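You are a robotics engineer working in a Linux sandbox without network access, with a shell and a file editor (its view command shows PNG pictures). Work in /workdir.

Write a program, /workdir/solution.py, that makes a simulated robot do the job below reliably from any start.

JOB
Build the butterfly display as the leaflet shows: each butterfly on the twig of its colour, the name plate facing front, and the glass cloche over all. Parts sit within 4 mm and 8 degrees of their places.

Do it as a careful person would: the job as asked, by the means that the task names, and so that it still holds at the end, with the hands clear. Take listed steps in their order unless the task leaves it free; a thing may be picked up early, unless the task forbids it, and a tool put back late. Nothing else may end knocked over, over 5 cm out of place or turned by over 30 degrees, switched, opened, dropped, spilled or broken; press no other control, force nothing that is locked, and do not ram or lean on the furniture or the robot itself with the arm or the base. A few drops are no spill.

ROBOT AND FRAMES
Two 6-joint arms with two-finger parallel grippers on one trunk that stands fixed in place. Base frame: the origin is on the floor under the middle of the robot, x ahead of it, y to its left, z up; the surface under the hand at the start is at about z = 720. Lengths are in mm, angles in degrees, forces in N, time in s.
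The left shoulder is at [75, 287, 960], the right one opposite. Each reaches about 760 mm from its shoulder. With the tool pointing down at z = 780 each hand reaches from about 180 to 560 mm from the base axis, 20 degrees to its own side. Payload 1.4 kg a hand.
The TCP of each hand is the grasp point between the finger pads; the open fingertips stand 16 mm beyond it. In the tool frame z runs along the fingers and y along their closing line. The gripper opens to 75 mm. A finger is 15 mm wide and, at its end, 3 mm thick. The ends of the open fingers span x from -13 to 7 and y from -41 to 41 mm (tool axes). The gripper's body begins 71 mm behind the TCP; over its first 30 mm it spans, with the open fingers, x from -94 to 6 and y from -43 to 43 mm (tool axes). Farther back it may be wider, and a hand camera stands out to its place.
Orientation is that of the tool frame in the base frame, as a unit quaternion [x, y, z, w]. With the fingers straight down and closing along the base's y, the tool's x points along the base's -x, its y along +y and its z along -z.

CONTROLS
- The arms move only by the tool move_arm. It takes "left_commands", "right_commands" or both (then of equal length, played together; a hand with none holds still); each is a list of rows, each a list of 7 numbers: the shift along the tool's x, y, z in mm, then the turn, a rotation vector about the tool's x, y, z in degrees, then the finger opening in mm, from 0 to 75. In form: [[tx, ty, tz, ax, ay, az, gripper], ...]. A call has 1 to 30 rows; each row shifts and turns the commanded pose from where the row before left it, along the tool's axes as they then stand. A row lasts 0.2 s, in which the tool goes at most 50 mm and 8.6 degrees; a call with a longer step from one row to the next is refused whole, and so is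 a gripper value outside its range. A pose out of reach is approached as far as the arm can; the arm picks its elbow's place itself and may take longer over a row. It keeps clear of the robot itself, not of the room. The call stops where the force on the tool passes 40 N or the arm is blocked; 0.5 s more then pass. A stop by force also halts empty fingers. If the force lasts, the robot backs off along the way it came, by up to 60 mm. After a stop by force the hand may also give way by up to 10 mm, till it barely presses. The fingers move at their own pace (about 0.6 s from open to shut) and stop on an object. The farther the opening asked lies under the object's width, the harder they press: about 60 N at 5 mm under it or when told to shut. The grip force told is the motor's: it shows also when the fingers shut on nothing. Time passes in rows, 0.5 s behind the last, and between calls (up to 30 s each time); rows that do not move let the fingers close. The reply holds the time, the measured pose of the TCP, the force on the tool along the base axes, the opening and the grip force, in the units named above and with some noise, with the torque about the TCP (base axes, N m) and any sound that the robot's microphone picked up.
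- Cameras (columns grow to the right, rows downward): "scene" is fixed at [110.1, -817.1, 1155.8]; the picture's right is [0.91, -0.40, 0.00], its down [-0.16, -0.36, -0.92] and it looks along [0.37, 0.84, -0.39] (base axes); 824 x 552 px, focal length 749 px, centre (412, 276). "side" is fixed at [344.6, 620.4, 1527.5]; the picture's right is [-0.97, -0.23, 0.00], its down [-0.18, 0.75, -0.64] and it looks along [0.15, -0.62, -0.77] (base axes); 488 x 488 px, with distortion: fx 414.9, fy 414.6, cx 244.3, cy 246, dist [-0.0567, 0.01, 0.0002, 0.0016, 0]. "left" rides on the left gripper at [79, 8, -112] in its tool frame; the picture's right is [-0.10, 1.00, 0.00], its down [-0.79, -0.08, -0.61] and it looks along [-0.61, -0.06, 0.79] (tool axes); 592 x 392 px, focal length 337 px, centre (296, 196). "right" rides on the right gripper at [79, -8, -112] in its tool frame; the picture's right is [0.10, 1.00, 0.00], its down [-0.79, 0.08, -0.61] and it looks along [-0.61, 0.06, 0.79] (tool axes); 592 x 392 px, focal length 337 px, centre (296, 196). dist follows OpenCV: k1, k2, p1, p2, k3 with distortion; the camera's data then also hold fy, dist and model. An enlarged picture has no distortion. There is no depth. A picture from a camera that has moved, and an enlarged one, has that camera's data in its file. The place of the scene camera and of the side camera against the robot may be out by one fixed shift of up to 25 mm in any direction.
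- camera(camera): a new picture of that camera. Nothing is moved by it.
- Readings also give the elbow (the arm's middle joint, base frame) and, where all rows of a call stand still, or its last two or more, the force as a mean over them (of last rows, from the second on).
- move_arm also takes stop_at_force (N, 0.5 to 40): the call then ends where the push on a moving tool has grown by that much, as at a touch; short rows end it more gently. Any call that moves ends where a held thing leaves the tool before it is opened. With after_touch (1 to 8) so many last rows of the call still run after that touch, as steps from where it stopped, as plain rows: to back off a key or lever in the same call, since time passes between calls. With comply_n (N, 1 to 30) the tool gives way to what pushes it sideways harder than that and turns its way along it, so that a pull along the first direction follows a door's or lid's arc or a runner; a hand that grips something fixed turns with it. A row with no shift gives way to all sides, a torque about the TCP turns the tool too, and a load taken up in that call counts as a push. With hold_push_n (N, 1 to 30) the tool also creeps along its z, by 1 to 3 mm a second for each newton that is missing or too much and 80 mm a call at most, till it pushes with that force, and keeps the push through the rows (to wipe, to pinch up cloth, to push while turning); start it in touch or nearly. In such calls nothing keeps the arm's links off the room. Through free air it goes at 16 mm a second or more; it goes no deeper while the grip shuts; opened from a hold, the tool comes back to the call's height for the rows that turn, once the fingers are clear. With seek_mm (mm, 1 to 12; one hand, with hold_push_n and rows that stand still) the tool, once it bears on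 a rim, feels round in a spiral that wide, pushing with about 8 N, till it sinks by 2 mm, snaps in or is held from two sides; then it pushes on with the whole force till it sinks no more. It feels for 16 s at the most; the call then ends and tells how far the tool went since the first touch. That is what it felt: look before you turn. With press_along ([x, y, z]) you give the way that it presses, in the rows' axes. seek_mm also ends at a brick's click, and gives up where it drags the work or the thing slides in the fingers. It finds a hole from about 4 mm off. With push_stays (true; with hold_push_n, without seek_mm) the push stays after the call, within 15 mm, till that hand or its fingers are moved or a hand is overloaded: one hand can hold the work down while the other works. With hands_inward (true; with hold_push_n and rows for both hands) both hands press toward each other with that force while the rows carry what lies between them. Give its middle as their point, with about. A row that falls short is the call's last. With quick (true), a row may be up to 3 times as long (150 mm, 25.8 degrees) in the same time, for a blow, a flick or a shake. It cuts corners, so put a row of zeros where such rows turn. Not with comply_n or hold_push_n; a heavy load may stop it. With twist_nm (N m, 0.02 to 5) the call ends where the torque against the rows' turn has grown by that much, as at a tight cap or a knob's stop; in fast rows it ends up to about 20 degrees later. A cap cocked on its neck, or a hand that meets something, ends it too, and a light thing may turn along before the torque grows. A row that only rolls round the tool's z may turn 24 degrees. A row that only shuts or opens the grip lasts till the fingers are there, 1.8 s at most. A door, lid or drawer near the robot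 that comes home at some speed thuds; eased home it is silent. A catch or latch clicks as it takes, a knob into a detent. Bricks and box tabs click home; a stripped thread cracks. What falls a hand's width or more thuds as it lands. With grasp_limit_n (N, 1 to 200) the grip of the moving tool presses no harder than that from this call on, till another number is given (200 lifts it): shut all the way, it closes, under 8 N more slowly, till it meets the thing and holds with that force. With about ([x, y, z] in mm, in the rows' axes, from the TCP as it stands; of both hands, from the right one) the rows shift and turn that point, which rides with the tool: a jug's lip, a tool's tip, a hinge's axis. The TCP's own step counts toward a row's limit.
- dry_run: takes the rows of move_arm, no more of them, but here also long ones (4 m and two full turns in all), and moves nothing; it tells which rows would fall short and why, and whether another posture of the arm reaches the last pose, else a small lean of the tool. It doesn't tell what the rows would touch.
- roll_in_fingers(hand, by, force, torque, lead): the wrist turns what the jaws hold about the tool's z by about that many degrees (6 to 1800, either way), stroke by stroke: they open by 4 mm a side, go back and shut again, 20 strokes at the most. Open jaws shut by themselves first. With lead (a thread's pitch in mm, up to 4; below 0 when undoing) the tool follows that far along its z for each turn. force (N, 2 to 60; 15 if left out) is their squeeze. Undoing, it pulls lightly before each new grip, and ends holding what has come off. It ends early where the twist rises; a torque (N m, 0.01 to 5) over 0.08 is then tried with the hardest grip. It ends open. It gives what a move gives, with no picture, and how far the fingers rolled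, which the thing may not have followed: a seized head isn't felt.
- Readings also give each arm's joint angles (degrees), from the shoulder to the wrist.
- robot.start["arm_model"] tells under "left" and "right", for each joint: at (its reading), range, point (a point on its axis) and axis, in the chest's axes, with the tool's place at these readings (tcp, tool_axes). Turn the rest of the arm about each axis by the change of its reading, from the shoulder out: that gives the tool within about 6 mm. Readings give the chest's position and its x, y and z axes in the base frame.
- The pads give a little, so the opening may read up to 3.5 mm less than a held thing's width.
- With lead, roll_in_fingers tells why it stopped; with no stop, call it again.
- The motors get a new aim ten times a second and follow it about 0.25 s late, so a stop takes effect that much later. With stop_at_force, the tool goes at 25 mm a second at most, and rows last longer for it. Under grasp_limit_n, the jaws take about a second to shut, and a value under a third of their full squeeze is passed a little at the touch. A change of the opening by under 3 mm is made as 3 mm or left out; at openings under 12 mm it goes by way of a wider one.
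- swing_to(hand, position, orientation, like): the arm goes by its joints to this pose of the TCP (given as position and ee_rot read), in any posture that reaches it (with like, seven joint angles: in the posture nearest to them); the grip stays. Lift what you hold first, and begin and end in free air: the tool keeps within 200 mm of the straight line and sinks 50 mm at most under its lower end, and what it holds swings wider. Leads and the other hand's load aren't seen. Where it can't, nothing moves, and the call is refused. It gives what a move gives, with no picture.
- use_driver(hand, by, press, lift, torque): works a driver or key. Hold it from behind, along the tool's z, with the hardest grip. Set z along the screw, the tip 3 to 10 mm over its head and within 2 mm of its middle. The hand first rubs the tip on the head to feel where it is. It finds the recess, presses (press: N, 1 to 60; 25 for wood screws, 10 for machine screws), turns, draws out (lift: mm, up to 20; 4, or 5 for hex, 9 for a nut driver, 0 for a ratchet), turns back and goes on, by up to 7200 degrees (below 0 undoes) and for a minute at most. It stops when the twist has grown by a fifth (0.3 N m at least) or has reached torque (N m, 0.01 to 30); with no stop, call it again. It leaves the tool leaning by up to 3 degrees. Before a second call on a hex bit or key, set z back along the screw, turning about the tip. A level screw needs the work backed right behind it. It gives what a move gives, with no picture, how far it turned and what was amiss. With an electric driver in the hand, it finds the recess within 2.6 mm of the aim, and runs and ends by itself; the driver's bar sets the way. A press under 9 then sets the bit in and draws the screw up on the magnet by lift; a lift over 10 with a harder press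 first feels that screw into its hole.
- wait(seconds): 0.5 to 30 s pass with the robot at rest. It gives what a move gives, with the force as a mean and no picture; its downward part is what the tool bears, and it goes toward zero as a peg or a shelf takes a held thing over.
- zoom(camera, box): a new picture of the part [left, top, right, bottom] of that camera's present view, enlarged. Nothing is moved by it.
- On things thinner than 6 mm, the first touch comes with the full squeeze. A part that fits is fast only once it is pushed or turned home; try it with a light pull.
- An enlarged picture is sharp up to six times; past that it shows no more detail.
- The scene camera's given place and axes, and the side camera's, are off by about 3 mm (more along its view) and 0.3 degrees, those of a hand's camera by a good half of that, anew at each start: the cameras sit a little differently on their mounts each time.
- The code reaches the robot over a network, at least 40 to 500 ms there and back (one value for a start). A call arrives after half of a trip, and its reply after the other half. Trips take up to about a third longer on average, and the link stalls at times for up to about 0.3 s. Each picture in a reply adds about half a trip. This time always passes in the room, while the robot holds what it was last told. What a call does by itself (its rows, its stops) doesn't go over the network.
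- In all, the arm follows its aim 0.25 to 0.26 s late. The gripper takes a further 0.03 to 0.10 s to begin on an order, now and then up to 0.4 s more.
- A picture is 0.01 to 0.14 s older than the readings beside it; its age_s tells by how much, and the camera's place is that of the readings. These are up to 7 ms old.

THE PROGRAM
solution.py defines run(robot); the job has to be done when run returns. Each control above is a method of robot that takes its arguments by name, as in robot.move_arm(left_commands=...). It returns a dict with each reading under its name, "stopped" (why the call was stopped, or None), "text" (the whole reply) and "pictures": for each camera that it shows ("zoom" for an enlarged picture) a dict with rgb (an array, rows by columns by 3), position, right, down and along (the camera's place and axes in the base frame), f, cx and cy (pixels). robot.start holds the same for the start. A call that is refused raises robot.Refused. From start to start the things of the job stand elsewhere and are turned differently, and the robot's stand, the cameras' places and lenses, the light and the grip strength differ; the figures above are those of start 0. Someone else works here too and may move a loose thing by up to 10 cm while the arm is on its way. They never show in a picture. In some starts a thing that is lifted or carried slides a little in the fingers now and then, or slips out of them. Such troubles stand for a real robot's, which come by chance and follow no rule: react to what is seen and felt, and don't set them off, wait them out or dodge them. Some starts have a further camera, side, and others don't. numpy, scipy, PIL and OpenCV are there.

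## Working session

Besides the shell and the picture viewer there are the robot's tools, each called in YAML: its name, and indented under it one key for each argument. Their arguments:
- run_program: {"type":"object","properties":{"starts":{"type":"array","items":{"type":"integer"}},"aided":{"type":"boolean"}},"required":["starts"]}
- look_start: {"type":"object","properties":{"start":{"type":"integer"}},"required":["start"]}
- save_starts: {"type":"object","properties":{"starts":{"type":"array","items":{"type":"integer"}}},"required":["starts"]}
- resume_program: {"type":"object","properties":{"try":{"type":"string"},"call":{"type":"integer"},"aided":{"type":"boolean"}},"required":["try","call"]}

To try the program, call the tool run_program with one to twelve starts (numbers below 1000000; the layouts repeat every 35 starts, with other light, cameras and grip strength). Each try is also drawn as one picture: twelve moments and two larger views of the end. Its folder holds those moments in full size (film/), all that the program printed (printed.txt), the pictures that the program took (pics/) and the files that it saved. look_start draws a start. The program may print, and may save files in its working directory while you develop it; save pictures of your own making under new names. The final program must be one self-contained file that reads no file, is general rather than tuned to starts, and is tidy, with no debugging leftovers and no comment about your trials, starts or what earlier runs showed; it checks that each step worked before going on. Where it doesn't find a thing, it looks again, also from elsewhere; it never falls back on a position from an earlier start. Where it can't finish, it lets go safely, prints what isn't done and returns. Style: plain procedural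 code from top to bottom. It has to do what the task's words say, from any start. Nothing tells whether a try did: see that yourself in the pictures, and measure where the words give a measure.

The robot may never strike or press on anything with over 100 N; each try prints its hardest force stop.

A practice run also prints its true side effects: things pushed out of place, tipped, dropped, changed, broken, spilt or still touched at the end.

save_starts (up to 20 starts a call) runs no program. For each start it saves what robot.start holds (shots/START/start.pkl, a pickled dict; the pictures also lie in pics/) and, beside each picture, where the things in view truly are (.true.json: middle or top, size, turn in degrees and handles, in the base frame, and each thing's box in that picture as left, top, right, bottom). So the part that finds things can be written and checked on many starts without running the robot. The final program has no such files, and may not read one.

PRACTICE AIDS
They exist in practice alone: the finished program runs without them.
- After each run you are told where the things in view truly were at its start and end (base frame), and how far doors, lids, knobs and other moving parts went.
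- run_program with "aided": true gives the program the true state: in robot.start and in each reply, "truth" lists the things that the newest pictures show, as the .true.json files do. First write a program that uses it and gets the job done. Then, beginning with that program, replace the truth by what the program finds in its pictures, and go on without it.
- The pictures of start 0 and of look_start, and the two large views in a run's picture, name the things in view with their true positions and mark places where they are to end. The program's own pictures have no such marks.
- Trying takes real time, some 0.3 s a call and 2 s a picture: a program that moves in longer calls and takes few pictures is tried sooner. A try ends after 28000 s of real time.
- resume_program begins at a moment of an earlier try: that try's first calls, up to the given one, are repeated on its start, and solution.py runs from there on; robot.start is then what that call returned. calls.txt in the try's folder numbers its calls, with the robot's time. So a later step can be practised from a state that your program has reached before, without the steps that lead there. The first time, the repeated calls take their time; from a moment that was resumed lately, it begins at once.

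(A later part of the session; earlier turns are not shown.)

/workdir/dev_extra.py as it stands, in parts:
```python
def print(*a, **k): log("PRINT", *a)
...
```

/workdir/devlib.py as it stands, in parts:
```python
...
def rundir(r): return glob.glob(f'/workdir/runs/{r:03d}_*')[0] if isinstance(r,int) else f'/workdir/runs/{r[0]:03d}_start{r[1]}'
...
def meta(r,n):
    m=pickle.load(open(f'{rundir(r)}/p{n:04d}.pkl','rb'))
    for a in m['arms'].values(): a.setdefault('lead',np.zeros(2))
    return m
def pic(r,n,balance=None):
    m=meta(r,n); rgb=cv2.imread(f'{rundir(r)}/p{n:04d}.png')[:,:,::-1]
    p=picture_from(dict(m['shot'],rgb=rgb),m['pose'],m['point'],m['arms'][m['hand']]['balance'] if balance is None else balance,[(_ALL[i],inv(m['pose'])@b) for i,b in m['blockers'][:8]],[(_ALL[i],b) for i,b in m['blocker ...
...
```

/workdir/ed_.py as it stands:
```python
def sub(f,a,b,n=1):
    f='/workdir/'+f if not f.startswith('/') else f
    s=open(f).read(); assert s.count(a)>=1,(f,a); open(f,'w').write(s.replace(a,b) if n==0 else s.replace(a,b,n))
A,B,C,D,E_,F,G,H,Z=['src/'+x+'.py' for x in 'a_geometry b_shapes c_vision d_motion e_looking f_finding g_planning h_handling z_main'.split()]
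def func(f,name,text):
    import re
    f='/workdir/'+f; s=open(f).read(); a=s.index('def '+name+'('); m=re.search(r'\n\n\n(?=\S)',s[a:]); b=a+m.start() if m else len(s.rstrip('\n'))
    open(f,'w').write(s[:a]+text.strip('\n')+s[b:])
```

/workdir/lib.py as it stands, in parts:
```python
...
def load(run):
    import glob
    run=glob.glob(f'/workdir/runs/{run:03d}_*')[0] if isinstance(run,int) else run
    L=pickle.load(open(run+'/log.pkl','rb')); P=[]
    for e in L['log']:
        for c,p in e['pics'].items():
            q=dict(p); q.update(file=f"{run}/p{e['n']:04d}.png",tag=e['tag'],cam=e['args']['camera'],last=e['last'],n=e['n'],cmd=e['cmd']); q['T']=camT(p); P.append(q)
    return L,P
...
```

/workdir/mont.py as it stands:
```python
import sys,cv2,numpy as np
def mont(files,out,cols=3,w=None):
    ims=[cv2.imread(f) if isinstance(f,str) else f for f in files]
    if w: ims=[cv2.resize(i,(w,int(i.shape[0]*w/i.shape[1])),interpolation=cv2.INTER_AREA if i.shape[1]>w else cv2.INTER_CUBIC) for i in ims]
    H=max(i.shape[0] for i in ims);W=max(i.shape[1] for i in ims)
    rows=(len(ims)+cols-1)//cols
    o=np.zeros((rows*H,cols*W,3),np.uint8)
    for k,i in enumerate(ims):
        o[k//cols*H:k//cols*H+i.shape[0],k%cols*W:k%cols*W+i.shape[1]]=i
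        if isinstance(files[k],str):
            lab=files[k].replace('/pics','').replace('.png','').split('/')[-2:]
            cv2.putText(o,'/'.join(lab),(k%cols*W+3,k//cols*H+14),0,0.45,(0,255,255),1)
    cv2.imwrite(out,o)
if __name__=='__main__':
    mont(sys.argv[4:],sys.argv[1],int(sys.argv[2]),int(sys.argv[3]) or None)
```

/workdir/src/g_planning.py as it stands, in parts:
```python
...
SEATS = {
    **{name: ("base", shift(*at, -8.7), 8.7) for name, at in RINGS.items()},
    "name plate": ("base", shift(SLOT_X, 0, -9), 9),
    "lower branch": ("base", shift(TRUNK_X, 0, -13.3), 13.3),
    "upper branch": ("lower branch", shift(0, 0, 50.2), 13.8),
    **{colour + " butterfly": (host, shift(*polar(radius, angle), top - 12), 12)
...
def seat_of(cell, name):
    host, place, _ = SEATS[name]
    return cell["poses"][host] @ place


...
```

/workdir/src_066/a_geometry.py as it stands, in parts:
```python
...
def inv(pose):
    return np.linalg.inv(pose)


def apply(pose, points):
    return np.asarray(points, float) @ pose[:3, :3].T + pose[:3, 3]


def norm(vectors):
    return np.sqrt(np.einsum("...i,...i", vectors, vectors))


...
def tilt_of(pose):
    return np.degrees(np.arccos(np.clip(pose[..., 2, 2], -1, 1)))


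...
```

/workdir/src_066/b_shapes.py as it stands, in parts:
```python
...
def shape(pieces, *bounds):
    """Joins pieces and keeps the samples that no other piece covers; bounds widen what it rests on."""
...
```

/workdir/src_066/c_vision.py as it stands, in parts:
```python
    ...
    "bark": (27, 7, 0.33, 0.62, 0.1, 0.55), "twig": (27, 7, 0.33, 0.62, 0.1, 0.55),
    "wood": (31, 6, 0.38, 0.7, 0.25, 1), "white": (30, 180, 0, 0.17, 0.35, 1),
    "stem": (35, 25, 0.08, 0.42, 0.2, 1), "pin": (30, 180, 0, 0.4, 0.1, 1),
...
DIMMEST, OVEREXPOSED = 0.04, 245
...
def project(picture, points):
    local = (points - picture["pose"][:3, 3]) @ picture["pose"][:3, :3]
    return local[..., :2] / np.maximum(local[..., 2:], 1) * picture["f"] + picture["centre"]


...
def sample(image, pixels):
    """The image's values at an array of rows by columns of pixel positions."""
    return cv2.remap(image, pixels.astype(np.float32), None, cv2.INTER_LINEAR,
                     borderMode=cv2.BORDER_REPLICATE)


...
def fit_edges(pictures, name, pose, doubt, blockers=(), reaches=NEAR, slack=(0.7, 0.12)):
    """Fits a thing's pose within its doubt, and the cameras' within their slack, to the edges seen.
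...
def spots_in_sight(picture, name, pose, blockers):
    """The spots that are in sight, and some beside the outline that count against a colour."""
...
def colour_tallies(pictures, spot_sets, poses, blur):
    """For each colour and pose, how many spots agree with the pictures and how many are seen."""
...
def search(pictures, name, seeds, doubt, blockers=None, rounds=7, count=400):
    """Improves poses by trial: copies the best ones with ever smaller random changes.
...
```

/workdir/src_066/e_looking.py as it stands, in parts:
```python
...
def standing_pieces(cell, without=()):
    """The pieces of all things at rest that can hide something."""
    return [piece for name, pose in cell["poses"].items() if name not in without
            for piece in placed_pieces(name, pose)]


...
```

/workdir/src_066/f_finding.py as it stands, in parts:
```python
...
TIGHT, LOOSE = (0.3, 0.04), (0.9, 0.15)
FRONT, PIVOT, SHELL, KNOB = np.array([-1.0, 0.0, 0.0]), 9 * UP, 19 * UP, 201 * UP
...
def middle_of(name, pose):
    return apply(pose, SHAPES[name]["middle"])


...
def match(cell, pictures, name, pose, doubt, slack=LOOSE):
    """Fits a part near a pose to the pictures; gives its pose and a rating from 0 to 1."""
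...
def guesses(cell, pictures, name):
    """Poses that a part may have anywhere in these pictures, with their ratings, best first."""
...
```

View /workdir/v/a.png

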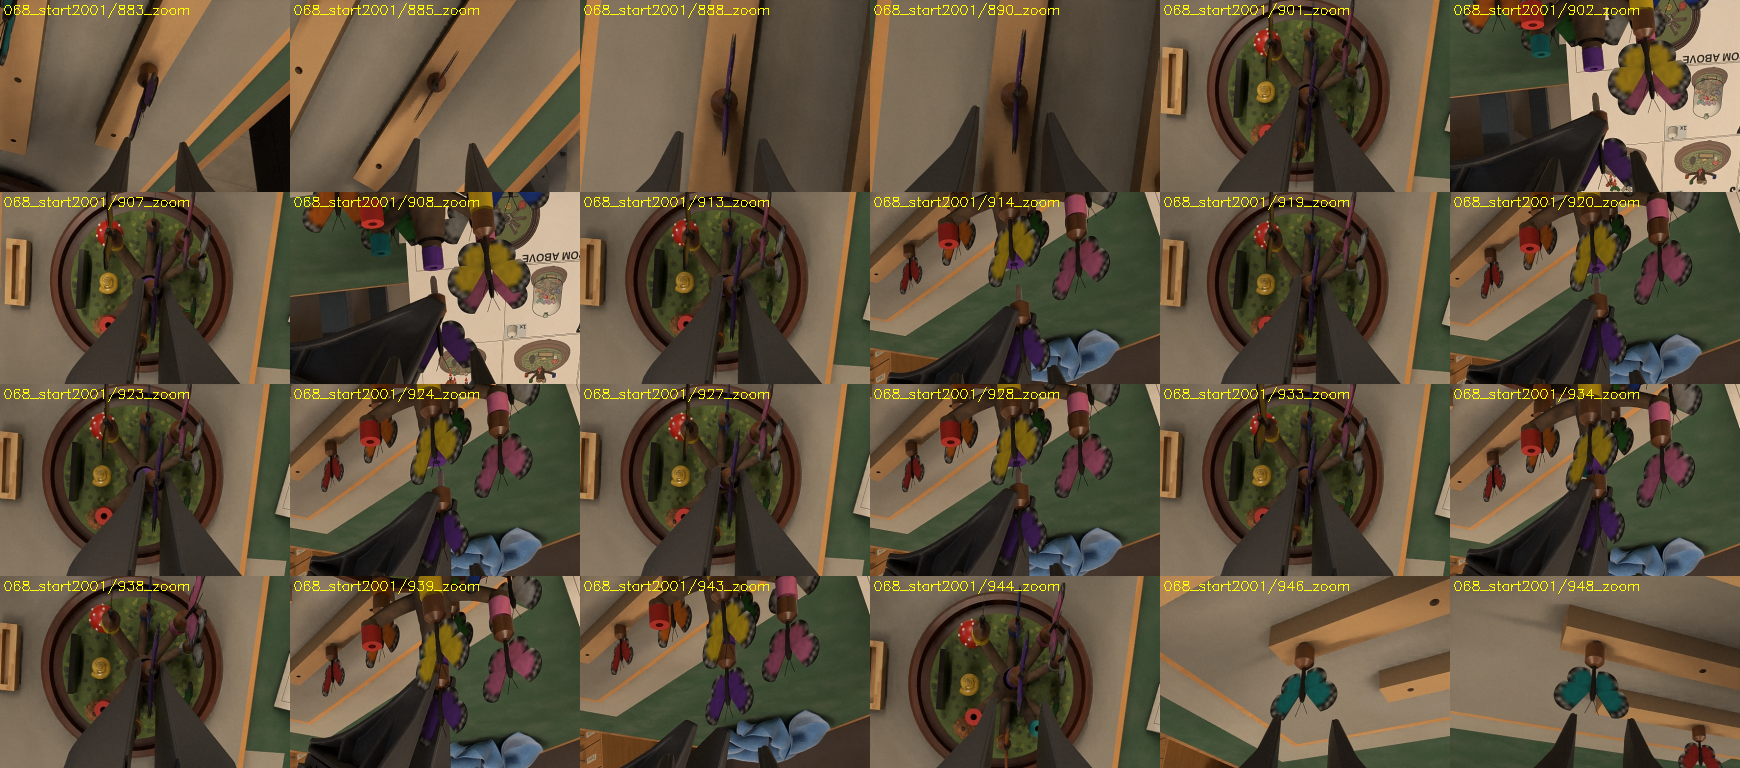

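```bash
cd /workdir && P=runs/068_start2001/pics; python3 mont.py v/a.png 6 290 $(for n in 836 838 842 845 855 856 863 864 866 867 872 873 875 876 950 952 962 963 ; do echo $P/${n}_zoom.png; done); cat src/d_motion.py
```

```text
# ------------------------------------------------------------------ motion

REST = np.array([0.0, -8.0, 78.0, 70.0, 0.0, 0.0])
# about how many mm the hand goes for each degree of a joint
LEVERS = (8, 7, 6, 4, 3, 2)
OPEN, ARMS_APART, BLOCKED, FIRM_TOUCH = 75.0, 30.0, 12.0, 17.0


def reading_of(reply, hand):
    return frame(Rotation.from_quat(reply[hand + "_ee_rot"]).as_matrix(), reply[hand + "_position"])


def camera_of(shot):
    return frame(np.array([shot["right"], shot["down"], shot["along"]]).T, shot["position"])


def new_arm(start, hand):
    reading, shot = reading_of(start, hand), start["pictures"][hand]
    lens = inv(reading) @ camera_of(shot)
    return dict(hand=hand, command=reading, joints=joints_for(hand, reading), play=0.0,
                offsets=np.zeros(6), lead=np.zeros(2), mount=shift(0, 0, -MOSS_HEIGHT), lens=lens, camera=lens,
                f=shot["f"], centre=np.array([shot["cx"], shot["cy"]]), size=np.array(shot["rgb"].shape[1::-1]),
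                balance=255 * ROOM_RGB / shot["rgb"].mean(axis=(0, 1)), opening=OPEN, width=start[hand + "_width"],
                holds=None, held=None, drift=np.zeros(3), gripped=0.0, load=0.0, pushes=0, stopped=False, force=0.0,
                friction=np.zeros(6), aim=joints_for(hand, reading), watched=np.zeros(3))


def other_arm(cell, arm):
    return cell["arms"][OTHER[arm["hand"]]]


def holder_of(cell, name):
    return next((arm for arm in cell["arms"].values() if arm["holds"] == name), None)


def tool_of(arm):
    return true_tool(arm, arm["joints"])


def held_pose(arm):
    return tool_of(arm) @ arm["held"]


def command_for(arm, joints):
    """The pose to command so that the motors come to these angles against friction and load."""
    return links(arm["hand"], joints + arm["friction"] - give(arm, joints))[-1]


def set_aim(arm, joints):
    """Notes the angles that the motors are sent to, and to which side friction then holds them back."""
    friction = arm["friction"] + FRICTION_RATE * (joints - arm["aim"])
    arm.update(aim=joints, friction=np.clip(friction, -FRICTION_LAG, FRICTION_LAG))


def forget_lag(arm, share):
    """Takes a share of the arm's lag for an error in the record of what it was told."""
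    arm["aim"] = arm["aim"] + share * (arm["joints"] - arm["aim"])
    arm["command"] = command_for(arm, arm["aim"])


def send(cell, arm, poses, speed=1.0, **options):
    """Commands a run of poses in the robot's frame, and notes the readings and whether the call was stopped."""
    rows = []
    for pose in poses:
        step = inv(arm["command"]) @ pose
        count = int(max(norm(step[:3, 3]) / 48, norm(turn_of(step)) / 8.3) / speed) + 1
        for index in range(count):
            row = inv(between(np.eye(4), step, index / count)) @ between(np.eye(4), step, (index + 1) / count)
            rows.append([*map(float, row[:3, 3]), *map(float, turn_of(row)), float(arm["opening"])])
        arm["command"] = pose
    fell_short = False
    for first in range(0, len(rows), 30):
        reply = cell["robot"].move_arm(**{arm["hand"] + "_commands": rows[first:first + 30]}, **options)
        for hand, each in cell["arms"].items():
            joints = joints_for(hand, reading_of(reply, hand))
            play = np.clip(each["play"] + each["joints"][0] - joints[0], -FIRST_JOINT_PLAY, FIRST_JOINT_PLAY)
            each.update(joints=joints, play=play, width=reply[hand + "_width"])
        fell_short = fell_short or "out of reach" in reply["text"]
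        if reply["stopped"]:
            break
    lag = inv(command_for(arm, arm["joints"])) @ arm["command"]
    if reply["stopped"]:
        arm.update(command=reading_of(reply, arm["hand"]), aim=arm["joints"], friction=np.zeros(6))
    elif fell_short and (norm(lag[:3, 3]) > 10 or norm(turn_of(lag)) > 2):
        forget_lag(arm, 1.0)
    arm.update(stopped=bool(reply["stopped"]), force=norm(np.array(reply[arm["hand"] + "_contact_force"])))


def set_fingers(cell, arm, opening, **options):
    arm["opening"] = opening
    send(cell, arm, [arm["command"]] * 2, **options)


def drive(cell, arm, joints, speed):
    """Sends the motors straight to these angles, or as near as they can go, and lets the arm come to rest."""
    if np.isnan(joints).any():
        raise Trouble("a pose is out of the %s arm's reach" % arm["hand"])
    set_aim(arm, np.clip(joints, JOINT_LOW, JOINT_HIGH))
    send(cell, arm, [command_for(arm, arm["aim"])] * 3, speed)


def lag_of(arm):
    """How far the tool stays behind its aim; a load hides that."""
    return norm((true_tool(arm, arm["aim"]) - tool_of(arm))[:3, 3]) * (not arm["load"])


def nudge(cell, arm, pose, share=1.0, speed=0.3):
    """Moves straight by a share of the way from where the tool is to a pose."""
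    drive(cell, arm, arm["aim"] + share * (motor_joints(arm, pose) - arm["joints"]), speed)


def miss_of(arm, pose):
    """The way that the tool, or the foot of a part that it holds, has to go to a pose, and the angle."""
    tool, foot = tool_of(arm), arm["held"][:3, 3] if arm["holds"] else np.zeros(3)
    return apply(pose, foot) - apply(tool, foot), norm(turn_of(inv(tool) @ pose))


def approach(cell, arm, pose, share=1.0, speed=0.17):
    """Nudges the tool toward a pose; a turn too small for the wrist to make is left out."""
    way, angle = miss_of(arm, pose)
    nudge(cell, arm, pose if angle > 0.8 else shift(way) @ tool_of(arm), share, speed)


def settle(cell, arm, pose, within=0.8, tries=5):
    """Nudges the tool until the readings put it at a pose; if something holds it up, it notes where and goes back."""
    start = arm["aim"]
    for index in range(tries):
        way, angle = miss_of(arm, pose)
        if norm(way) < within and angle < within + 0.5:
            break
        approach(cell, arm, pose, 1.0 if index == 0 else 0.8)
        if arm["stopped"] or lag_of(arm) > (BLOCKED / 2 if arm["force"] > FIRM_TOUCH else BLOCKED):
            tips = [sheet((-7, side * arm["width"] / 2, 17), (14, 0, 0), (0, side * 6, 0), 3) for side in FINGERS]
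            cell["bumps"] += [apply(tool_of(arm), tip) for tip in tips if not arm["holds"]]
            drive(cell, arm, start, 0.3)
            raise Trouble("the %s hand met something" % arm["hand"])


def sheet(corner, across, up, spacing=14):
    """Points over a parallelogram."""
    u, v = (np.linspace(0, 1, int(norm(np.array(side)) / spacing) + 2) for side in (across, up))
    return (np.array(corner) + u[:, None, None] * np.array(across) + v[:, None] * np.array(up)).reshape(-1, 3)


BODY = np.concatenate([sheet((160, -485, 825), (0, 970, 0), (0, 0, 70)),
                       sheet((100, -485, 895), (0, 970, 0), (60, 0, 0))]
                      + [ring(radius, height, at, 16) for height in (930, 960, 990, 1020)
                         for radius, at in ((70, (0, 0)), (45, SHOULDER["left"]), (45, SHOULDER["right"]))])
LEAFLET, LEAFLET_FOOT = sheet((0, -200, TABLE), (0, 800, 0), (120, 0, 280), 20), 172.0
LIP, LIP_FOOT = sheet((-21, -500, TABLE + 6), (21, 0, 0), (0, 1100, 0), 3), -185.0


def obstacles(cell, arm, without=(), other_at=None, shove=0):
    """A cloud of points on all that this arm must not touch.

    The leaflet stands behind the tray and all parts, and the table's lip runs before them. The other arm counts
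    as standing at the joint angles other_at, if they are given. Loose parts may be pushed aside by shove mm.
    """
    things = {name: apply(pose, SHAPES[name]["cloud"]) for name, pose in cell["poses"].items()}
    foot = max([LEAFLET_FOOT] + [min(points[:, 0].max(), 250) for points in things.values()])
    front = min([LIP_FOOT] + [points[points[:, 2] < TRAY, 0].min(initial=0) for points in things.values()])
    groups = [(apply(arm["mount"], BODY), 12), (LEAFLET + (foot, 0, 0), 8 * (foot == LEAFLET_FOOT)),
              (LIP + (front - 1, 0, 0), -shove), *((points, -shove) for points in cell["bumps"])]
    if "base" in things:
        groups.append((things["base"][norm(SHAPES["base"]["cloud"][:, :2]) > 85], 2))
    margins = {"cloche": 4, **{name: -shove for name in KEY_COLOURS if name not in cell["done"]}}
    groups += [(points, margins.get(name, 0)) for name, points in things.items() if name not in without]
    if "cloche" not in things and not holder_of(cell, "cloche"):
        groups.append((sheet((-60, 180, 178), (230, 0, 0), (0, 340, 0)), 4))
    if other_at is not None:
        groups += [(apply(pose, piece["skin"][:, :3]), ARMS_APART)
                   for piece, pose in carried_pieces(other_arm(cell, arm), other_at)]
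    cloud = np.concatenate([np.c_[points, np.full(len(points), margin)] for points, margin in groups])
    return cloud[np.argsort(-cloud[:, 2])].T.copy()


def carried_pieces(arm, joints):
    pieces = arm_pieces(arm, joints, max(arm["width"], arm["opening"]))
    if arm["holds"]:
        pieces.append((SHAPES[arm["holds"]]["hull"], true_tool(arm, joints) @ arm["held"]))
    return pieces


def floor_under(points):
    on_tray = (np.abs(points[..., 0] + 16) < 152) & (np.abs(points[..., 1] - 3) < 439)
    return np.where(on_tray, TRAY - 0.5, TABLE)


def clearance(pieces, cloud, enough, floor=True):
    """The least gap between (piece, pose) pairs and a cloud or the floor, up to enough."""
    least = enough
    for piece, pose in pieces:
        corners = apply(pose, piece["corners"])
        low, high = corners.min(axis=0) - enough - ARMS_APART, corners.max(axis=0) + enough + ARMS_APART
        if floor:
            least = min(least, (corners[:, 2] - floor_under(corners)).min())
        near = cloud[:, np.searchsorted(-cloud[2], -high[2]):np.searchsorted(-cloud[2], -low[2])]
        near = near[:, (near[0] > low[0]) & (near[0] < high[0]) & (near[1] > low[1]) & (near[1] < high[1])]
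        if near.size:
            local = (near[:3].T - pose[:3, 3]) @ pose[:3, :3]
            least = min(least, -(depth_in(piece, local) + near[3]).max())
    return least


def leg(start, end, spacing):
    """Joint angles from start to end, so that no part of the hand moves farther between two."""
    return np.linspace(start, end, int(np.abs(end - start) @ LEVERS / spacing) + 2)


def raised(arm, joints, height):
    """Joint angles that have the tool straight above where these have it, or else as high by the shoulder."""
    straight = motor_joints(arm, shift(0, 0, height) @ true_tool(arm, joints))
    return straight if joint_room(straight) > -2 else joints + height * np.array([0, -0.13, 0, 0.04, 0, 0])


def route(arm, goal, cloud):
    """Corners of a clear way in joint angles, or None.

    Ways grow from both ends, first upward and then at random, until two of them can be joined.
    """
    ends = [arm["joints"], goal]
    gaps = [clearance(carried_pieces(arm, joints), cloud, 14) - 1 for joints in ends]

    def is_clear(begin, end):
        for joints in RANDOM.permutation(leg(begin, end, 14)):
            ramps = [gap + 0.02 * (np.abs(joints - near) @ LEVERS) for gap, near in zip(gaps, ends)]
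            if clearance(carried_pieces(arm, joints), cloud, 14) < min(13, *ramps):
                return False
        return True

    if is_clear(*ends):
        return ends
    ways = [[[joints]] for joints in ends]
    for index, side in itertools.product(range(1, 120), (1, 0)):
        way = ways[side][RANDOM.integers(len(ways[side])) if index > 5 else 0]
        detour = way[-1] + RANDOM.uniform() * ((REST - way[-1]) / 2 + 18 * RANDOM.normal(size=6))
        corner = np.clip(detour if index > 5 else raised(arm, way[-1], 42 * index), JOINT_LOW + 1, JOINT_HIGH - 1)
        if is_clear(way[-1], corner):
            ways[side].append(way + [corner])
            for other in ways[1 - side][:6] + ways[1 - side][6:][-3:]:
                if is_clear(corner, other[-1]):
                    return (way + [corner] + other[::-1])[::1 - 2 * side]
    return None


def stand_back(cell, arm):
    """Takes an empty hand to its resting place, if there is a way; tells whether it is there."""
    if not arm["holds"] and np.abs(arm["joints"] - REST).max() > 5:
        corners = route(arm, REST, obstacles(cell, arm, other_at=other_arm(cell, arm)["joints"]))
        if corners is not None:
            follow(cell, arm, corners)
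    return np.abs(arm["joints"] - REST).max() <= 5


def try_travel(cell, arm, goal):
    """Takes the arm to these joint angles, if there is a way; the other arm makes room."""
    if joint_room(goal) < -2:
        return False
    other = other_arm(cell, arm)
    cloud = obstacles(cell, arm, other_at=other["joints"])
    crowded = clearance(carried_pieces(arm, goal), cloud[:, cloud[3] == ARMS_APART], 30, False) < 30
    corners = None if crowded and not other["holds"] else route(arm, goal, cloud)
    if corners is None and not other["holds"]:
        stand_back(cell, other)
        corners = route(arm, goal, obstacles(cell, arm, other_at=other["joints"]))
    if corners is not None:
        follow(cell, arm, corners)
    return corners is not None


def travel(cell, arm, goal):
    if not try_travel(cell, arm, goal):
        raise Trouble("there is no clear way for the %s arm" % arm["hand"])


def follow(cell, arm, corners):
    """Goes through the corners of a way; a lag that is left at its end is taken out of the command."""
    poses, speed = [], 0.5 if arm["load"] else 0.95
    for begin, end in zip(corners, corners[1:]):
        fine = links(arm["hand"], np.linspace(begin, end, 40))[-1]
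        steps = inv(fine[:-1]) @ fine[1:]
        rows = np.cumsum(np.r_[0, np.maximum(norm(steps[:, :3, 3]) / 48, norm(turn_of(steps)) / 8.3)]) / speed
        count = int(rows[-1] * 1.03) + 1
        marks = np.r_[0.4, np.arange(1, count + 1) - 0.4, count, count] / count
        shares = np.interp(np.sort(marks) * rows[-1], rows, np.linspace(0, 1, 40))
        set_aim(arm, end)
        poses += list(command_for(arm, begin + shares[:, None] * (end - begin)))
    send(cell, arm, poses[:-1])
    if arm["stopped"]:
        raise Trouble("the %s arm was stopped on its way" % arm["hand"])
    if lag_of(arm) > 1.5 * BLOCKED:
        drive(cell, arm, leg(arm["joints"], corners[-2], 60)[1], 0.3)
        forget_lag(arm, lag_of(arm) > BLOCKED)
        raise Trouble("the %s arm met something" % arm["hand"])
    if lag_of(arm) > 0.5 * BLOCKED:
        forget_lag(arm, 0.5)
```

View /workdir/v/a.png

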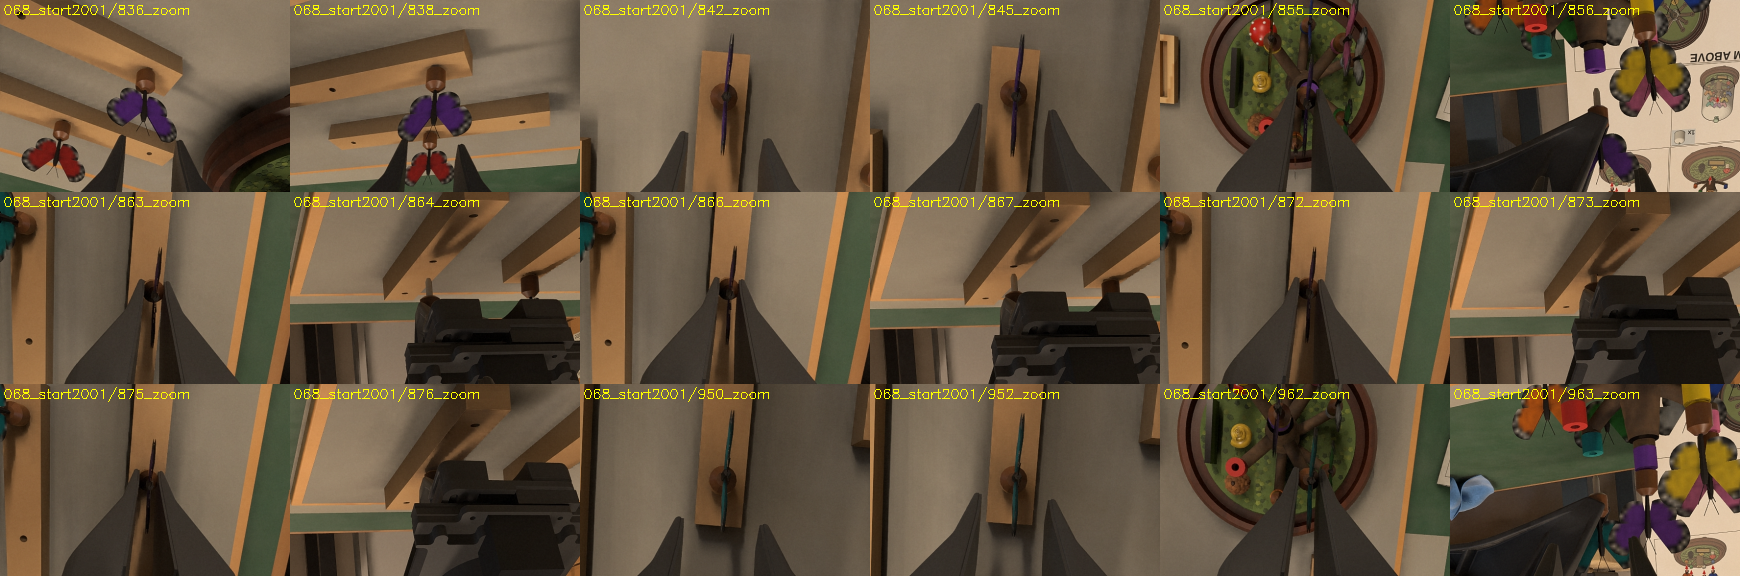

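```bash
cd /workdir && python3 - <<'EOF'
import json,numpy as np
for n in (836,838,842,845,855,856,863,864,875,876,883,885,888,890,901,902,944):
    d=json.load(open(f'runs/068_start2001/pics/{n}_zoom.json')); print(n,np.round(d['position']),'right',np.round(d['right'],2),'along',np.round(d['along'],2))
EOF
grep -n "RACK_HOLES" src/*.py | head -3; sed -n '/^def butterfly/,/^def /p' src/b_shapes.py
```

```text
836 [ 381. -207.  903.] right [-0.52  0.85 -0.01] along [ 0.73  0.44 -0.52]
838 [350. -85. 878.] right [ 0.3   0.95 -0.08] along [ 0.88 -0.3  -0.37]
842 [ 500. -143.  944.] right [0.99 0.1  0.01] along [ 0.03 -0.18 -0.98]
845 [ 499. -130.  920.] right [0.99 0.11 0.01] along [ 0.03 -0.19 -0.98]
855 [ 513.   58. 1053.] right [0.99 0.12 0.04] along [ 0.06 -0.18 -0.98]
856 [189.  50. 975.] right [0.09 0.99 0.14] along [ 0.99 -0.1   0.08]
863 [ 441. -278.  919.] right [-0.99 -0.11  0.1 ] along [-0.12  0.23 -0.97]
864 [318. 121. 871.] right [0.95 0.23 0.22] along [ 0.22 -0.97  0.06]
875 [ 444. -277.  898.] right [-0.99 -0.11  0.1 ] along [-0.12  0.23 -0.97]
876 [318. 121. 871.] right [0.95 0.23 0.22] along [ 0.22 -0.97  0.06]
883 [ 481. -386.  894.] right [-0.91 -0.41 -0.01] along [-0.37  0.83 -0.43]
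885 [ 464. -293.  949.] right [-0.79 -0.61  0.06] along [-0.37  0.4  -0.84]
888 [ 443. -291.  943.] right [ 0.99  0.14 -0.06] along [-0.06 -0.01 -1.  ]
890 [ 441. -279.  923.] right [ 0.99  0.14 -0.06] along [-0.06 -0.01 -1.  ]
901 [ 521.   48. 1057.] right [0.99 0.12 0.01] along [ 0.02 -0.11 -0.99]
902 [247.  51. 962.] right [0.08 0.99 0.15] along [ 0.99 -0.09  0.08]
944 [ 520.   20. 1067.] right [0.99 0.13 0.05] along [ 0.06 -0.08 -1.  ]
src/b_shapes.py:163:    holes = [disc(2.4, -20, "hole", at) for at in RACK_HOLES] + [slot(-140, 0, -24, 3, 28.5)]
src/b_shapes.py:169:RACK_HOLES = [(x, y + step) for x, y in RACKS for step in (-75, 0, 75)]
src/f_finding.py:17:           **dict.fromkeys(BUTTERFLIES, shift([(*at, -31.4) for at in RACK_HOLES]))}
def butterfly_shape(colour):
    fore = [(1, 39.4), (1, 41.5), (12.1, 57.2), (15.5, 56.7), (18.7, 55), (21, 52.2), (22.2, 48.5),
            (21.8, 45), (20.3, 41.8), (17.8, 39.3)]
    hind = [(1, 41), (2.6, 28.5), (6.5, 27.4), (10.3, 28.3), (13.3, 30.5), (15.2, 33.7), (15.4, 37),
            (14.3, 41)]
    patch = [(2, 36), (4, 30.5), (9, 31), (16.5, 43), (17, 49), (11, 52.5), (2, 41.5)]
    pieces = [lathe([(6, 12), (6, 21.5), (2.7, 25.5)], "brown"),
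              lathe([(1.3, 0), (2, 3), (2, 12.5)], "pin", sides=12, spacing=1),
              lathe([(0.9, 25), (1.7, 43), (1.1, 48.3)], "black", sides=8, rough=0.2)]
    for side in (-1, 1):
        for corners, half, shade, rough in ((fore, 0.35, "wing", 0.4), (hind, 0.2, "wing", 0.4),
                                            (patch, 0.4, colour, np.inf)):
            corners = [(x, side * y, z) for y, z in corners for x in (-half, half)]
            pieces.append(solid(corners, shade, rough=rough))
    return shape(pieces)


def ornament_shape(pieces, *bounds):
```

```bash
cd /workdir && python3 - <<'EOF'
import glob,re,collections,numpy as np
R=collections.defaultdict(list)
for f in sorted(glob.glob('runs/0[4-6]*_start*/log.txt')):
    for l in open(f):
        m=re.match(r'\[(\d+) \d+s\] match #(\d+) \[(\d+), (\d+), (\d+), (\d+)\] (\w+ butterfly|fir cone|snail|toadstool|name plate) .* r([\d.]+) s([\d.]+)',l)
        if m and int(m[6])==int(m[1]) and int(m[1])>200: R[m[7]].append((float(m[8]),float(m[9]),f[5:-8],int(m[2]),int(m[1])))
for k,v in R.items():
    v.sort(); r=np.array([x[0] for x in v]); print(k,len(v),np.percentile(r,[1,5,25,50]).round(2),[x for x in v[:4] if x[0]<0.47])
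EOF
cat devlib.py
```

```text
fir cone 227 [0.73 0.75 0.8  0.82] []
snail 227 [0.79 0.81 0.84 0.85] []
toadstool 227 [0.7  0.73 0.76 0.78] []
name plate 227 [0.34 0.43 0.56 0.65] [(0.32, 0.57, '063_start32', 332, 832), (0.32, 0.58, '063_start32', 258, 802), (0.33, 0.56, '063_start32', 304, 817), (0.38, 0.63, '057_start425', 359, 990)]
blue butterfly 154 [0.59 0.61 0.65 0.67] []
white butterfly 154 [0.43 0.49 0.62 0.68] [(0.41, 0.79, '047_start286', 346, 1547), (0.42, 0.82, '057_start444', 265, 764), (0.43, 0.73, '063_start34', 266, 765), (0.45, 0.75, '056_start385', 294, 888)]
green butterfly 154 [0.56 0.6  0.64 0.67] []
orange butterfly 154 [0.58 0.59 0.62 0.64] []
pink butterfly 81 [0.58 0.65 0.67 0.71] []
yellow butterfly 81 [0.59 0.62 0.68 0.7 ] []
purple butterfly 81 [0.6  0.62 0.67 0.69] []
teal butterfly 81 [0.59 0.63 0.68 0.7 ] []
red butterfly 81 [0.64 0.65 0.7  0.72] []
# development helpers on top of the production modules
import glob,pickle,time,sys,os
sys.path.insert(0,'/workdir')
for f in sorted(glob.glob('/workdir/'+os.environ.get('SRC','src')+'/*.py')): exec(compile(open(f).read(),f,'exec'))
from mont import mont
np.set_printoptions(precision=2,suppress=True,linewidth=170)
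def draw(picture,bodies,blockers=(),scale=1,cam=None,crop=None):
    p=dict(picture); p['pose']=picture['pose'] if cam is None else cam
    I=np.clip(np.maximum(np.exp(p['log'])-.04,0)[:,:,::-1]**.75*255,0,255).astype('u1'); I=cv2.resize(I,None,fx=scale,fy=scale,interpolation=cv2.INTER_CUBIC)
    for b in bodies:
        oth=[x for o in bodies if o is not b for x in placed_pieces(o['name'],o['pose'])]
        X=outline(p,b['name'],b['pose'],oth+list(blockers))[0]
        for u in (project(p,apply(b['pose'],X))+.5)*scale-.5: cv2.circle(I,tuple((u*4).astype(int)),4,(255,255,0),-1,cv2.LINE_AA,2)
    return I
def old(run):
    import meas
    out={}
    for n,p in meas.loadc(run).items():
        if p['cam'] not in HANDS: continue
        w=p['last'][p['cam']+'_width']
        out[n]=lambda p=p,w=w:picture_from(dict(p,rgb=meas.img(p)),p['T'],np.ones(3),[(a,p['tool'][p['cam']]@b) for a,b in hand_pieces(w)[:8]])
    return out
def show(pose): return np.r_[pose[:3,3],turn_of(pose)]
_ALL=[*FINGERS[-1],*FINGERS[1],*PALM,*ARM_PIECES.values()]
def rundir(r): return glob.glob(f'/workdir/runs/{r:03d}_*')[0] if isinstance(r,int) else f'/workdir/runs/{r[0]:03d}_start{r[1]}'
def numbers(r): return sorted(int(f[-8:-4]) for f in glob.glob(rundir(r)+'/p[0-9]*.pkl'))
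def meta(r,n):
    m=pickle.load(open(f'{rundir(r)}/p{n:04d}.pkl','rb'))
    for a in m['arms'].values(): a.setdefault('lead',np.zeros(2))
    return m
def pic(r,n,balance=None):
    m=meta(r,n); rgb=cv2.imread(f'{rundir(r)}/p{n:04d}.png')[:,:,::-1]
    p=picture_from(dict(m['shot'],rgb=rgb),m['pose'],m['point'],m['arms'][m['hand']]['balance'] if balance is None else balance,[(_ALL[i],inv(m['pose'])@b) for i,b in m['blockers'][:8]],[(_ALL[i],b) for i,b in m['blockers'][8:]]); p.update(n=n,hand=m['hand']); return p
def true_base(s):
    import json
    b=[x for x in json.load(open(glob.glob(f'/workdir/shots/{s}/pics/*scene.true.json')[0]))['things'] if 'base' in x['name']][0]
    return shift(*b['centre'][:2],765)@spin(2,b['yaw']+90)
```

```bash
cd /workdir && export OMP_NUM_THREADS=1 && cat > wh.py <<'EOF'
from devlib import *
import re
rows=[]
for f in sorted(glob.glob('runs/0[4-6]*_start*/log.txt')):
    for l in open(f):
        m=re.match(r'\[(\d+) \d+s\] match #(\d+) \[(\d+), (\d+), (\d+), (\d+)\] (white butterfly) .* r([\d.]+) s([\d.]+)',l)
        if m and int(m[6])==int(m[1]) and int(m[1])>200: rows.append((float(m[8]),float(m[9]),(int(f[5:8]),int(f[14:-8])),int(m[2])))
rows.sort()
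for r,s,run,k in rows[:9]+rows[70:73]:
    fit=pickle.load(open(rundir(run)+'/log.pkl','rb'))['fits'][k]; pose=fit[2][0]['pose']; out=[]
    for n,cam in zip(fit[1],fit[3]):
        p=pic(run,n); p['pose']=cam; cell=dict(poses=meta(run,n)['poses'])
        spots,cols=spots_in_sight(p,'white butterfly',pose,standing_pieces(cell,['white butterfly']))
        w=spots[(cols=='white')&(spots[:,6]>0)]; nb=((cols=='brown')&(spots[:,6]>0)).sum()
        if len(w)>3:
            rgb=np.exp(sample(p['log'],project(p,apply(pose,w[:,:3]))[None]))-DIMMEST
            out.append('%d/%d %s'%(len(w),nb,np.median(cv2.cvtColor(rgb,cv2.COLOR_RGB2HSV)[0],axis=0).round(2).tolist()).replace('000000','') if 0 else '%d/%d h%.0f s%.2f v%.2f'%(len(w),nb,*np.median(cv2.cvtColor(rgb,cv2.COLOR_RGB2HSV)[0],axis=0)))
        else: out.append('%d/%d'%(len(w),nb))
    print(run,r,s,' | '.join(out))
EOF
python3 wh.py; python3 - <<'EOF'
import cv2,numpy as np
I=cv2.imread('/workdir/runs/068_start2001/pics/1058_zoom.png'); k=I.shape[1]/400
for nm,(x,y) in dict(wing=(220,135),tray=(260,60),leaf=(375,140),moss=(160,20)).items():
    p=I[int(y*k)-4:int(y*k)+4,int(x*k)-4:int(x*k)+4].reshape(-1,3).mean(0)[::-1]; print(nm,p.round())
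EOF
```

```text
(47, 286) 0.41 0.79 55/57 h54 s0.07 v0.24 | 38/2 h53 s0.18 v0.25 | 56/15 h48 s0.20 v0.30 | 20/0 h41 s0.26 v0.22
(57, 444) 0.42 0.82 96/56 h39 s0.16 v0.25 | 41/7 h40 s0.12 v0.30 | 54/19 h35 s0.21 v0.26 | 30/0 h37 s0.18 v0.30
(63, 34) 0.43 0.73 98/57 h52 s0.07 v0.27 | 55/2 h44 s0.13 v0.38 | 74/18 h66 s0.08 v0.31 | 51/36 h74 s0.08 v0.28
(56, 385) 0.45 0.75 96/53 h46 s0.11 v0.22 | 48/15 h44 s0.09 v0.30 | 98/47 h48 s0.12 v0.30 | 74/59 h39 s0.30 v0.19
(63, 33) 0.45 0.86 91/53 h51 s0.11 v0.24 | 47/13 h68 s0.08 v0.32 | 64/23 h51 s0.10 v0.30 | 28/0 h45 s0.16 v0.27
(50, 353) 0.47 0.78 54/58 h37 s0.15 v0.26 | 30/3 h39 s0.17 v0.24 | 98/48 h47 s0.14 v0.31 | 30/6 h41 s0.18 v0.28
(66, 588) 0.47 0.88 92/55 h51 s0.09 v0.23 | 53/16 h119 s0.07 v0.28 | 98/49 h75 s0.07 v0.28 | 18/60 h44 s0.20 v0.29
(56, 389) 0.48 0.8 94/55 h46 s0.15 v0.28 | 43/17 h48 s0.26 v0.32 | 98/46 h52 s0.11 v0.31 | 75/61 h44 s0.14 v0.19
(50, 350) 0.49 0.85 89/54 h48 s0.17 v0.26 | 51/4 h57 s0.13 v0.30 | 93/33 h39 s0.18 v0.32 | 21/0 h36 s0.23 v0.24
(67, 1015) 0.67 0.86 61/58 h34 s0.16 v0.41 | 35/10 h39 s0.28 v0.49 | 98/47 h33 s0.17 v0.46 | 74/65 h36 s0.28 v0.17
(45, 284) 0.68 0.6 98/52 h46 s0.12 v1.10 | 98/38 h70 s0.09 v1.11 | 98/57 h47 s0.16 v1.06 | 11/58 h39 s0.33 v0.33
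(46, 286) 0.68 0.69 98/45 h83 s0.08 v0.64 | 95/38 h71 s0.09 v0.65 | 98/62 h72 s0.11 v0.72 | 98/57 h64 s0.11 v0.68
wing [79. 70. 60.]
tray [71. 37. 23.]
leaf [211. 184. 153.]
moss [67. 38. 19.]
```

```bash
cd /workdir && export OMP_NUM_THREADS=1 && cp -r src src_068 && grep -A4 "===== name plate" runs/063_start32/log.txt runs/057_start425/log.txt -h | grep match | cut -c1-150; cat > /tmp/e.py <<'EOF'
import sys; sys.path.insert(0,'/workdir')
from ed_ import *
sub(C,'"white": (30, 180, 0, 0.17, 0.35, 1)','"white": (30, 180, 0, 0.18, 0.23, 1)')
EOF
python3 /tmp/e.py; cat > es.py <<'EOF'
from devlib import *
import re
t=time.time(); out=[]
for f in sorted(glob.glob('runs/06[3-7]_start*/log.txt'))[int(sys.argv[1])::2]:
    run=(int(f[5:8]),int(f[14:-8])); L=open(f).read().split('\n')
    if not os.path.exists(rundir(run)+'/log.pkl'): continue
    try: fits=pickle.load(open(rundir(run)+'/log.pkl','rb'))['fits']
    except Exception: continue
    for first,others in (('blue',('white','green','orange')),('pink',('yellow','purple','teal')),('fir cone',('snail','name plate'))):
        i=[i for i,l in enumerate(L) if re.search('is_seated %s( butterfly)? True'%first,l)]
        if not i: continue
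        k=int(re.search(r'match #(\d+)',L[i[0]-1])[1]); fit=fits[k]
        ps=[dict(pic(run,n),pose=c) for n,c in zip(fit[1],fit[3])]; cell=dict(poses=meta(run,fit[1][-1])['poses'],done=[])
        for o in others:
            name=o if o in SEATS else o+' butterfly'; b=standing_pieces(cell,[name])
            pose,r=match(cell,ps,name,seat_of(cell,name),(2,5)); ft=fit_edges(ps,name,pose,(0.1,0.1),b,slack=LOOSE)
            e=inv(seat_of(cell,name))@pose
            out.append((round(r,2),round(ft['support'],2),name,run,ft['sought'].sum(),round(norm(apply(e,PIVOT)-PIVOT),1)))
for o in sorted(out)[::-1][:9]: print(*o)
print(len(out),time.time()-t)
EOF
python3 es.py 0 > /tmp/a0 & python3 es.py 1; wait; cat /tmp/a0
```

```text
[244 365s] match #59 [242, 244] name plate [-138.6    0.8  -32.     0.3   -1.7    0.3] d[ 0.3  0.6  0.5  1.3 -0.9  1.4] r0.82 s0.94 (0.1s)
[807 1181s] match #278 [805, 807] name plate [-59.1  -0.2  -8.7  -0.3  -2.2  -0.4] d[ 0.9  0.1  0.1 -0.4 -2.7 -0.5] r0.65 s0.84 (0.1s)
[822 1219s] match #306 [820, 822] name plate [-59.1  -0.1  -8.7  -0.1  -2.2  -0.2] d[ 0.1  0.1  0.   0.2 -0.1  0.2] r0.68 s0.85 (0.1s)
[837 1258s] match #334 [835, 837] name plate [-59.   -0.2  -8.8  -0.2  -2.1  -0.3] d[ 0.  -0.1 -0.1 -0.1  0.1 -0.1] r0.67 s0.85 (0.1s)
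[241 424s] match #59 [239, 241] name plate [-138.3   -0.1  -32.5    0.7   -1.7    0.6] d[ 0.6  0.1  0.3  0.8 -1.2  0.7] r0.80 s0.94 (0.1s)
[1017 1740s] match #387 [1015, 1017] name plate [-58.6   0.9  -8.8   0.1  -2.2   0.2] d[ 1.9  0.3 -0.   0.1 -5.1  0.4] r0.59 s0.86 (0.1s)
[1031 1774s] match #415 [1029, 1031] name plate [-58.1   1.5  -9.5   0.4  -1.3   0.4] d[ 0.5  0.6 -0.7  0.2  0.9  0.2] r0.63 s0.90 (0.1s)
0.32 0.48 green butterfly (67, 1051) 112.0 2.4
0.3 0.29 orange butterfly (63, 33) 67.0 0.7
0.29 0.21 orange butterfly (67, 1051) 66.0 0.9
0.27 0.39 white butterfly (67, 1051) 174.0 10.6
0.26 0.25 orange butterfly (67, 943) 140.0 1.2
0.24 0.47 green butterfly (67, 943) 88.0 0.8
0.24 0.17 white butterfly (63, 31) 274.0 0.3
0.24 0.16 orange butterfly (63, 31) 138.0 1.8
0.23 0.19 orange butterfly (63, 62) 67.0 1.0
48 14.444243907928467
0.35 0.26 name plate (63, 34) 146.0 2.6
0.34 0.47 name plate (63, 30) 154.0 4.7
0.29 0.46 green butterfly (67, 1015) 83.0 1.7
0.29 0.45 name plate (67, 979) 210.0 3.0
0.26 0.26 white butterfly (66, 588) 138.0 7.5
0.24 0.36 name plate (66, 588) 213.0 0.8
0.24 0.24 name plate (67, 907) 142.0 1.1
0.24 0.23 green butterfly (63, 34) 69.0 0.8
0.24 0.18 orange butterfly (67, 1015) 146.0 0.7
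56 17.206484079360962
```

```bash
cd /workdir && export OMP_NUM_THREADS=1 && cat > fp.py <<'EOF'
from devlib import *
import devlib,re
t=time.time(); out=[]; name='white butterfly'
for f in sorted(glob.glob('runs/06[3-7]_start*/log.txt'))[int(sys.argv[1])::2]:
    run=(int(f[5:8]),int(f[14:-8])); L=open(f).read().split('\n')
    try: fits=pickle.load(open(rundir(run)+'/log.pkl','rb'))['fits']
    except Exception: continue
    for pat in ('is_seated red butterfly True','is_seated red butterfly False','is_seated purple butterfly False'):
        i=[i for i,l in enumerate(L) if pat in l]
        if not i or time.time()-t>70: continue
        m=re.search(r'match #(\d+)',L[i[0]-1])
        if not m: continue
        fit=fits[int(m[1])]
        ps=[dict(pic(run,n),pose=c) for n,c in zip(fit[1],fit[3])]; cell=dict(poses=meta(run,fit[1][-1])['poses'],done=[]); true=cell['poses'].pop(name)
        g=[x for x in guesses(cell,ps,name) if norm(middle_of(name,x[0])-middle_of(name,true))>10]
        for pose,r in g[:1]:
            b=standing_pieces(cell,[name]); ft=fit_edges(ps,name,pose,(0.1,0.1),b,slack=LOOSE)
            T=colour_tallies(ps,[spots_in_sight(p,name,pose,b) for p in ps],pose[None],0.5)
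            out.append((round(r,2),round(ft['support'],2),run,pat[10:13],ft['sought'].tolist(),middle_of(name,pose).round().tolist(),round(tilt_of(pose)),{str(k):v.ravel().round().tolist() for k,v in T.items()}))
for o in sorted(out)[::-1][:7]: print(*o)
print(len(out),time.time()-t)
EOF
python3 fp.py 0 > /tmp/a0 & python3 fp.py 1; wait; cat /tmp/a0
```

```text
0.65 0.34 (67, 943) red [29.0, 69.0] [-38.0, -54.0, 162.0] 170 {'brown': [-1.0, 10.0], 'white': [13.0, 14.0], 'black': [1.0, 2.0]}
0.64 0.46 (63, 31) red [89.0, 0.0] [264.0, -82.0, -35.0] 118 {'black': [-1.0, 7.0], 'white': [85.0, 91.0], 'brown': [0.0, 0.0]}
0.52 0.23 (67, 1051) red [43.0, 59.0] [134.0, -200.0, -49.0] 72 {'black': [0.0, 1.0], 'white': [43.0, 46.0], 'brown': [-2.0, 37.0]}
0.51 0.62 (63, 62) red [74.0, 18.0] [-13.0, 21.0, 97.0] 6 {'black': [-1.0, 4.0], 'brown': [4.0, 13.0], 'white': [0.0, 5.0]}
0.49 0.38 (63, 33) red [45.0, 0.0] [-106.0, 45.0, 110.0] 69 {'black': [0.0, 0.0], 'brown': [19.0, 27.0], 'white': [0.0, 0.0]}
0.45 0.1 (66, 871) red [23.0, 69.0] [83.0, -138.0, -27.0] 73 {'black': [0.0, 3.0], 'white': [48.0, 64.0], 'brown': [0.0, 6.0]}
6 16.312281370162964
0.72 0.55 (67, 979) red [0.0, 23.0] [60.0, 19.0, -8.0] 16 {'black': [-1.0, 1.0], 'white': [27.0, 27.0]}
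0.58 0.41 (63, 32) red [83.0, 0.0] [234.0, -82.0, -1.0] 90 {'black': [-4.0, 9.0], 'white': [83.0, 93.0], 'brown': [0.0, 0.0]}
0.58 0.35 (66, 588) red [78.0, 0.0] [217.0, -62.0, -23.0] 141 {'black': [-2.0, 8.0], 'white': [83.0, 91.0], 'brown': [0.0, 0.0]}
0.56 0.44 (67, 1015) red [86.0, 0.0] [228.0, 9.0, -13.0] 157 {'black': [1.0, 7.0], 'brown': [0.0, 0.0], 'white': [79.0, 80.0]}
0.54 0.46 (67, 907) red [37.0, 46.0] [54.0, 46.0, 57.0] 92 {'black': [3.0, 7.0], 'brown': [1.0, 1.0], 'white': [0.0, 0.0]}
0.48 0.36 (63, 34) red [57.0, 112.0] [33.0, -58.0, 48.0] 104 {'black': [-1.0, 2.0], 'white': [0.0, 0.0], 'brown': [30.0, 48.0]}
0.47 0.37 (63, 30) red [43.0, 182.0] [-33.0, -23.0, 39.0] 112 {'black': [2.0, 9.0], 'brown': [32.0, 58.0], 'white': [0.0, 0.0]}
7 19.678243398666382
```

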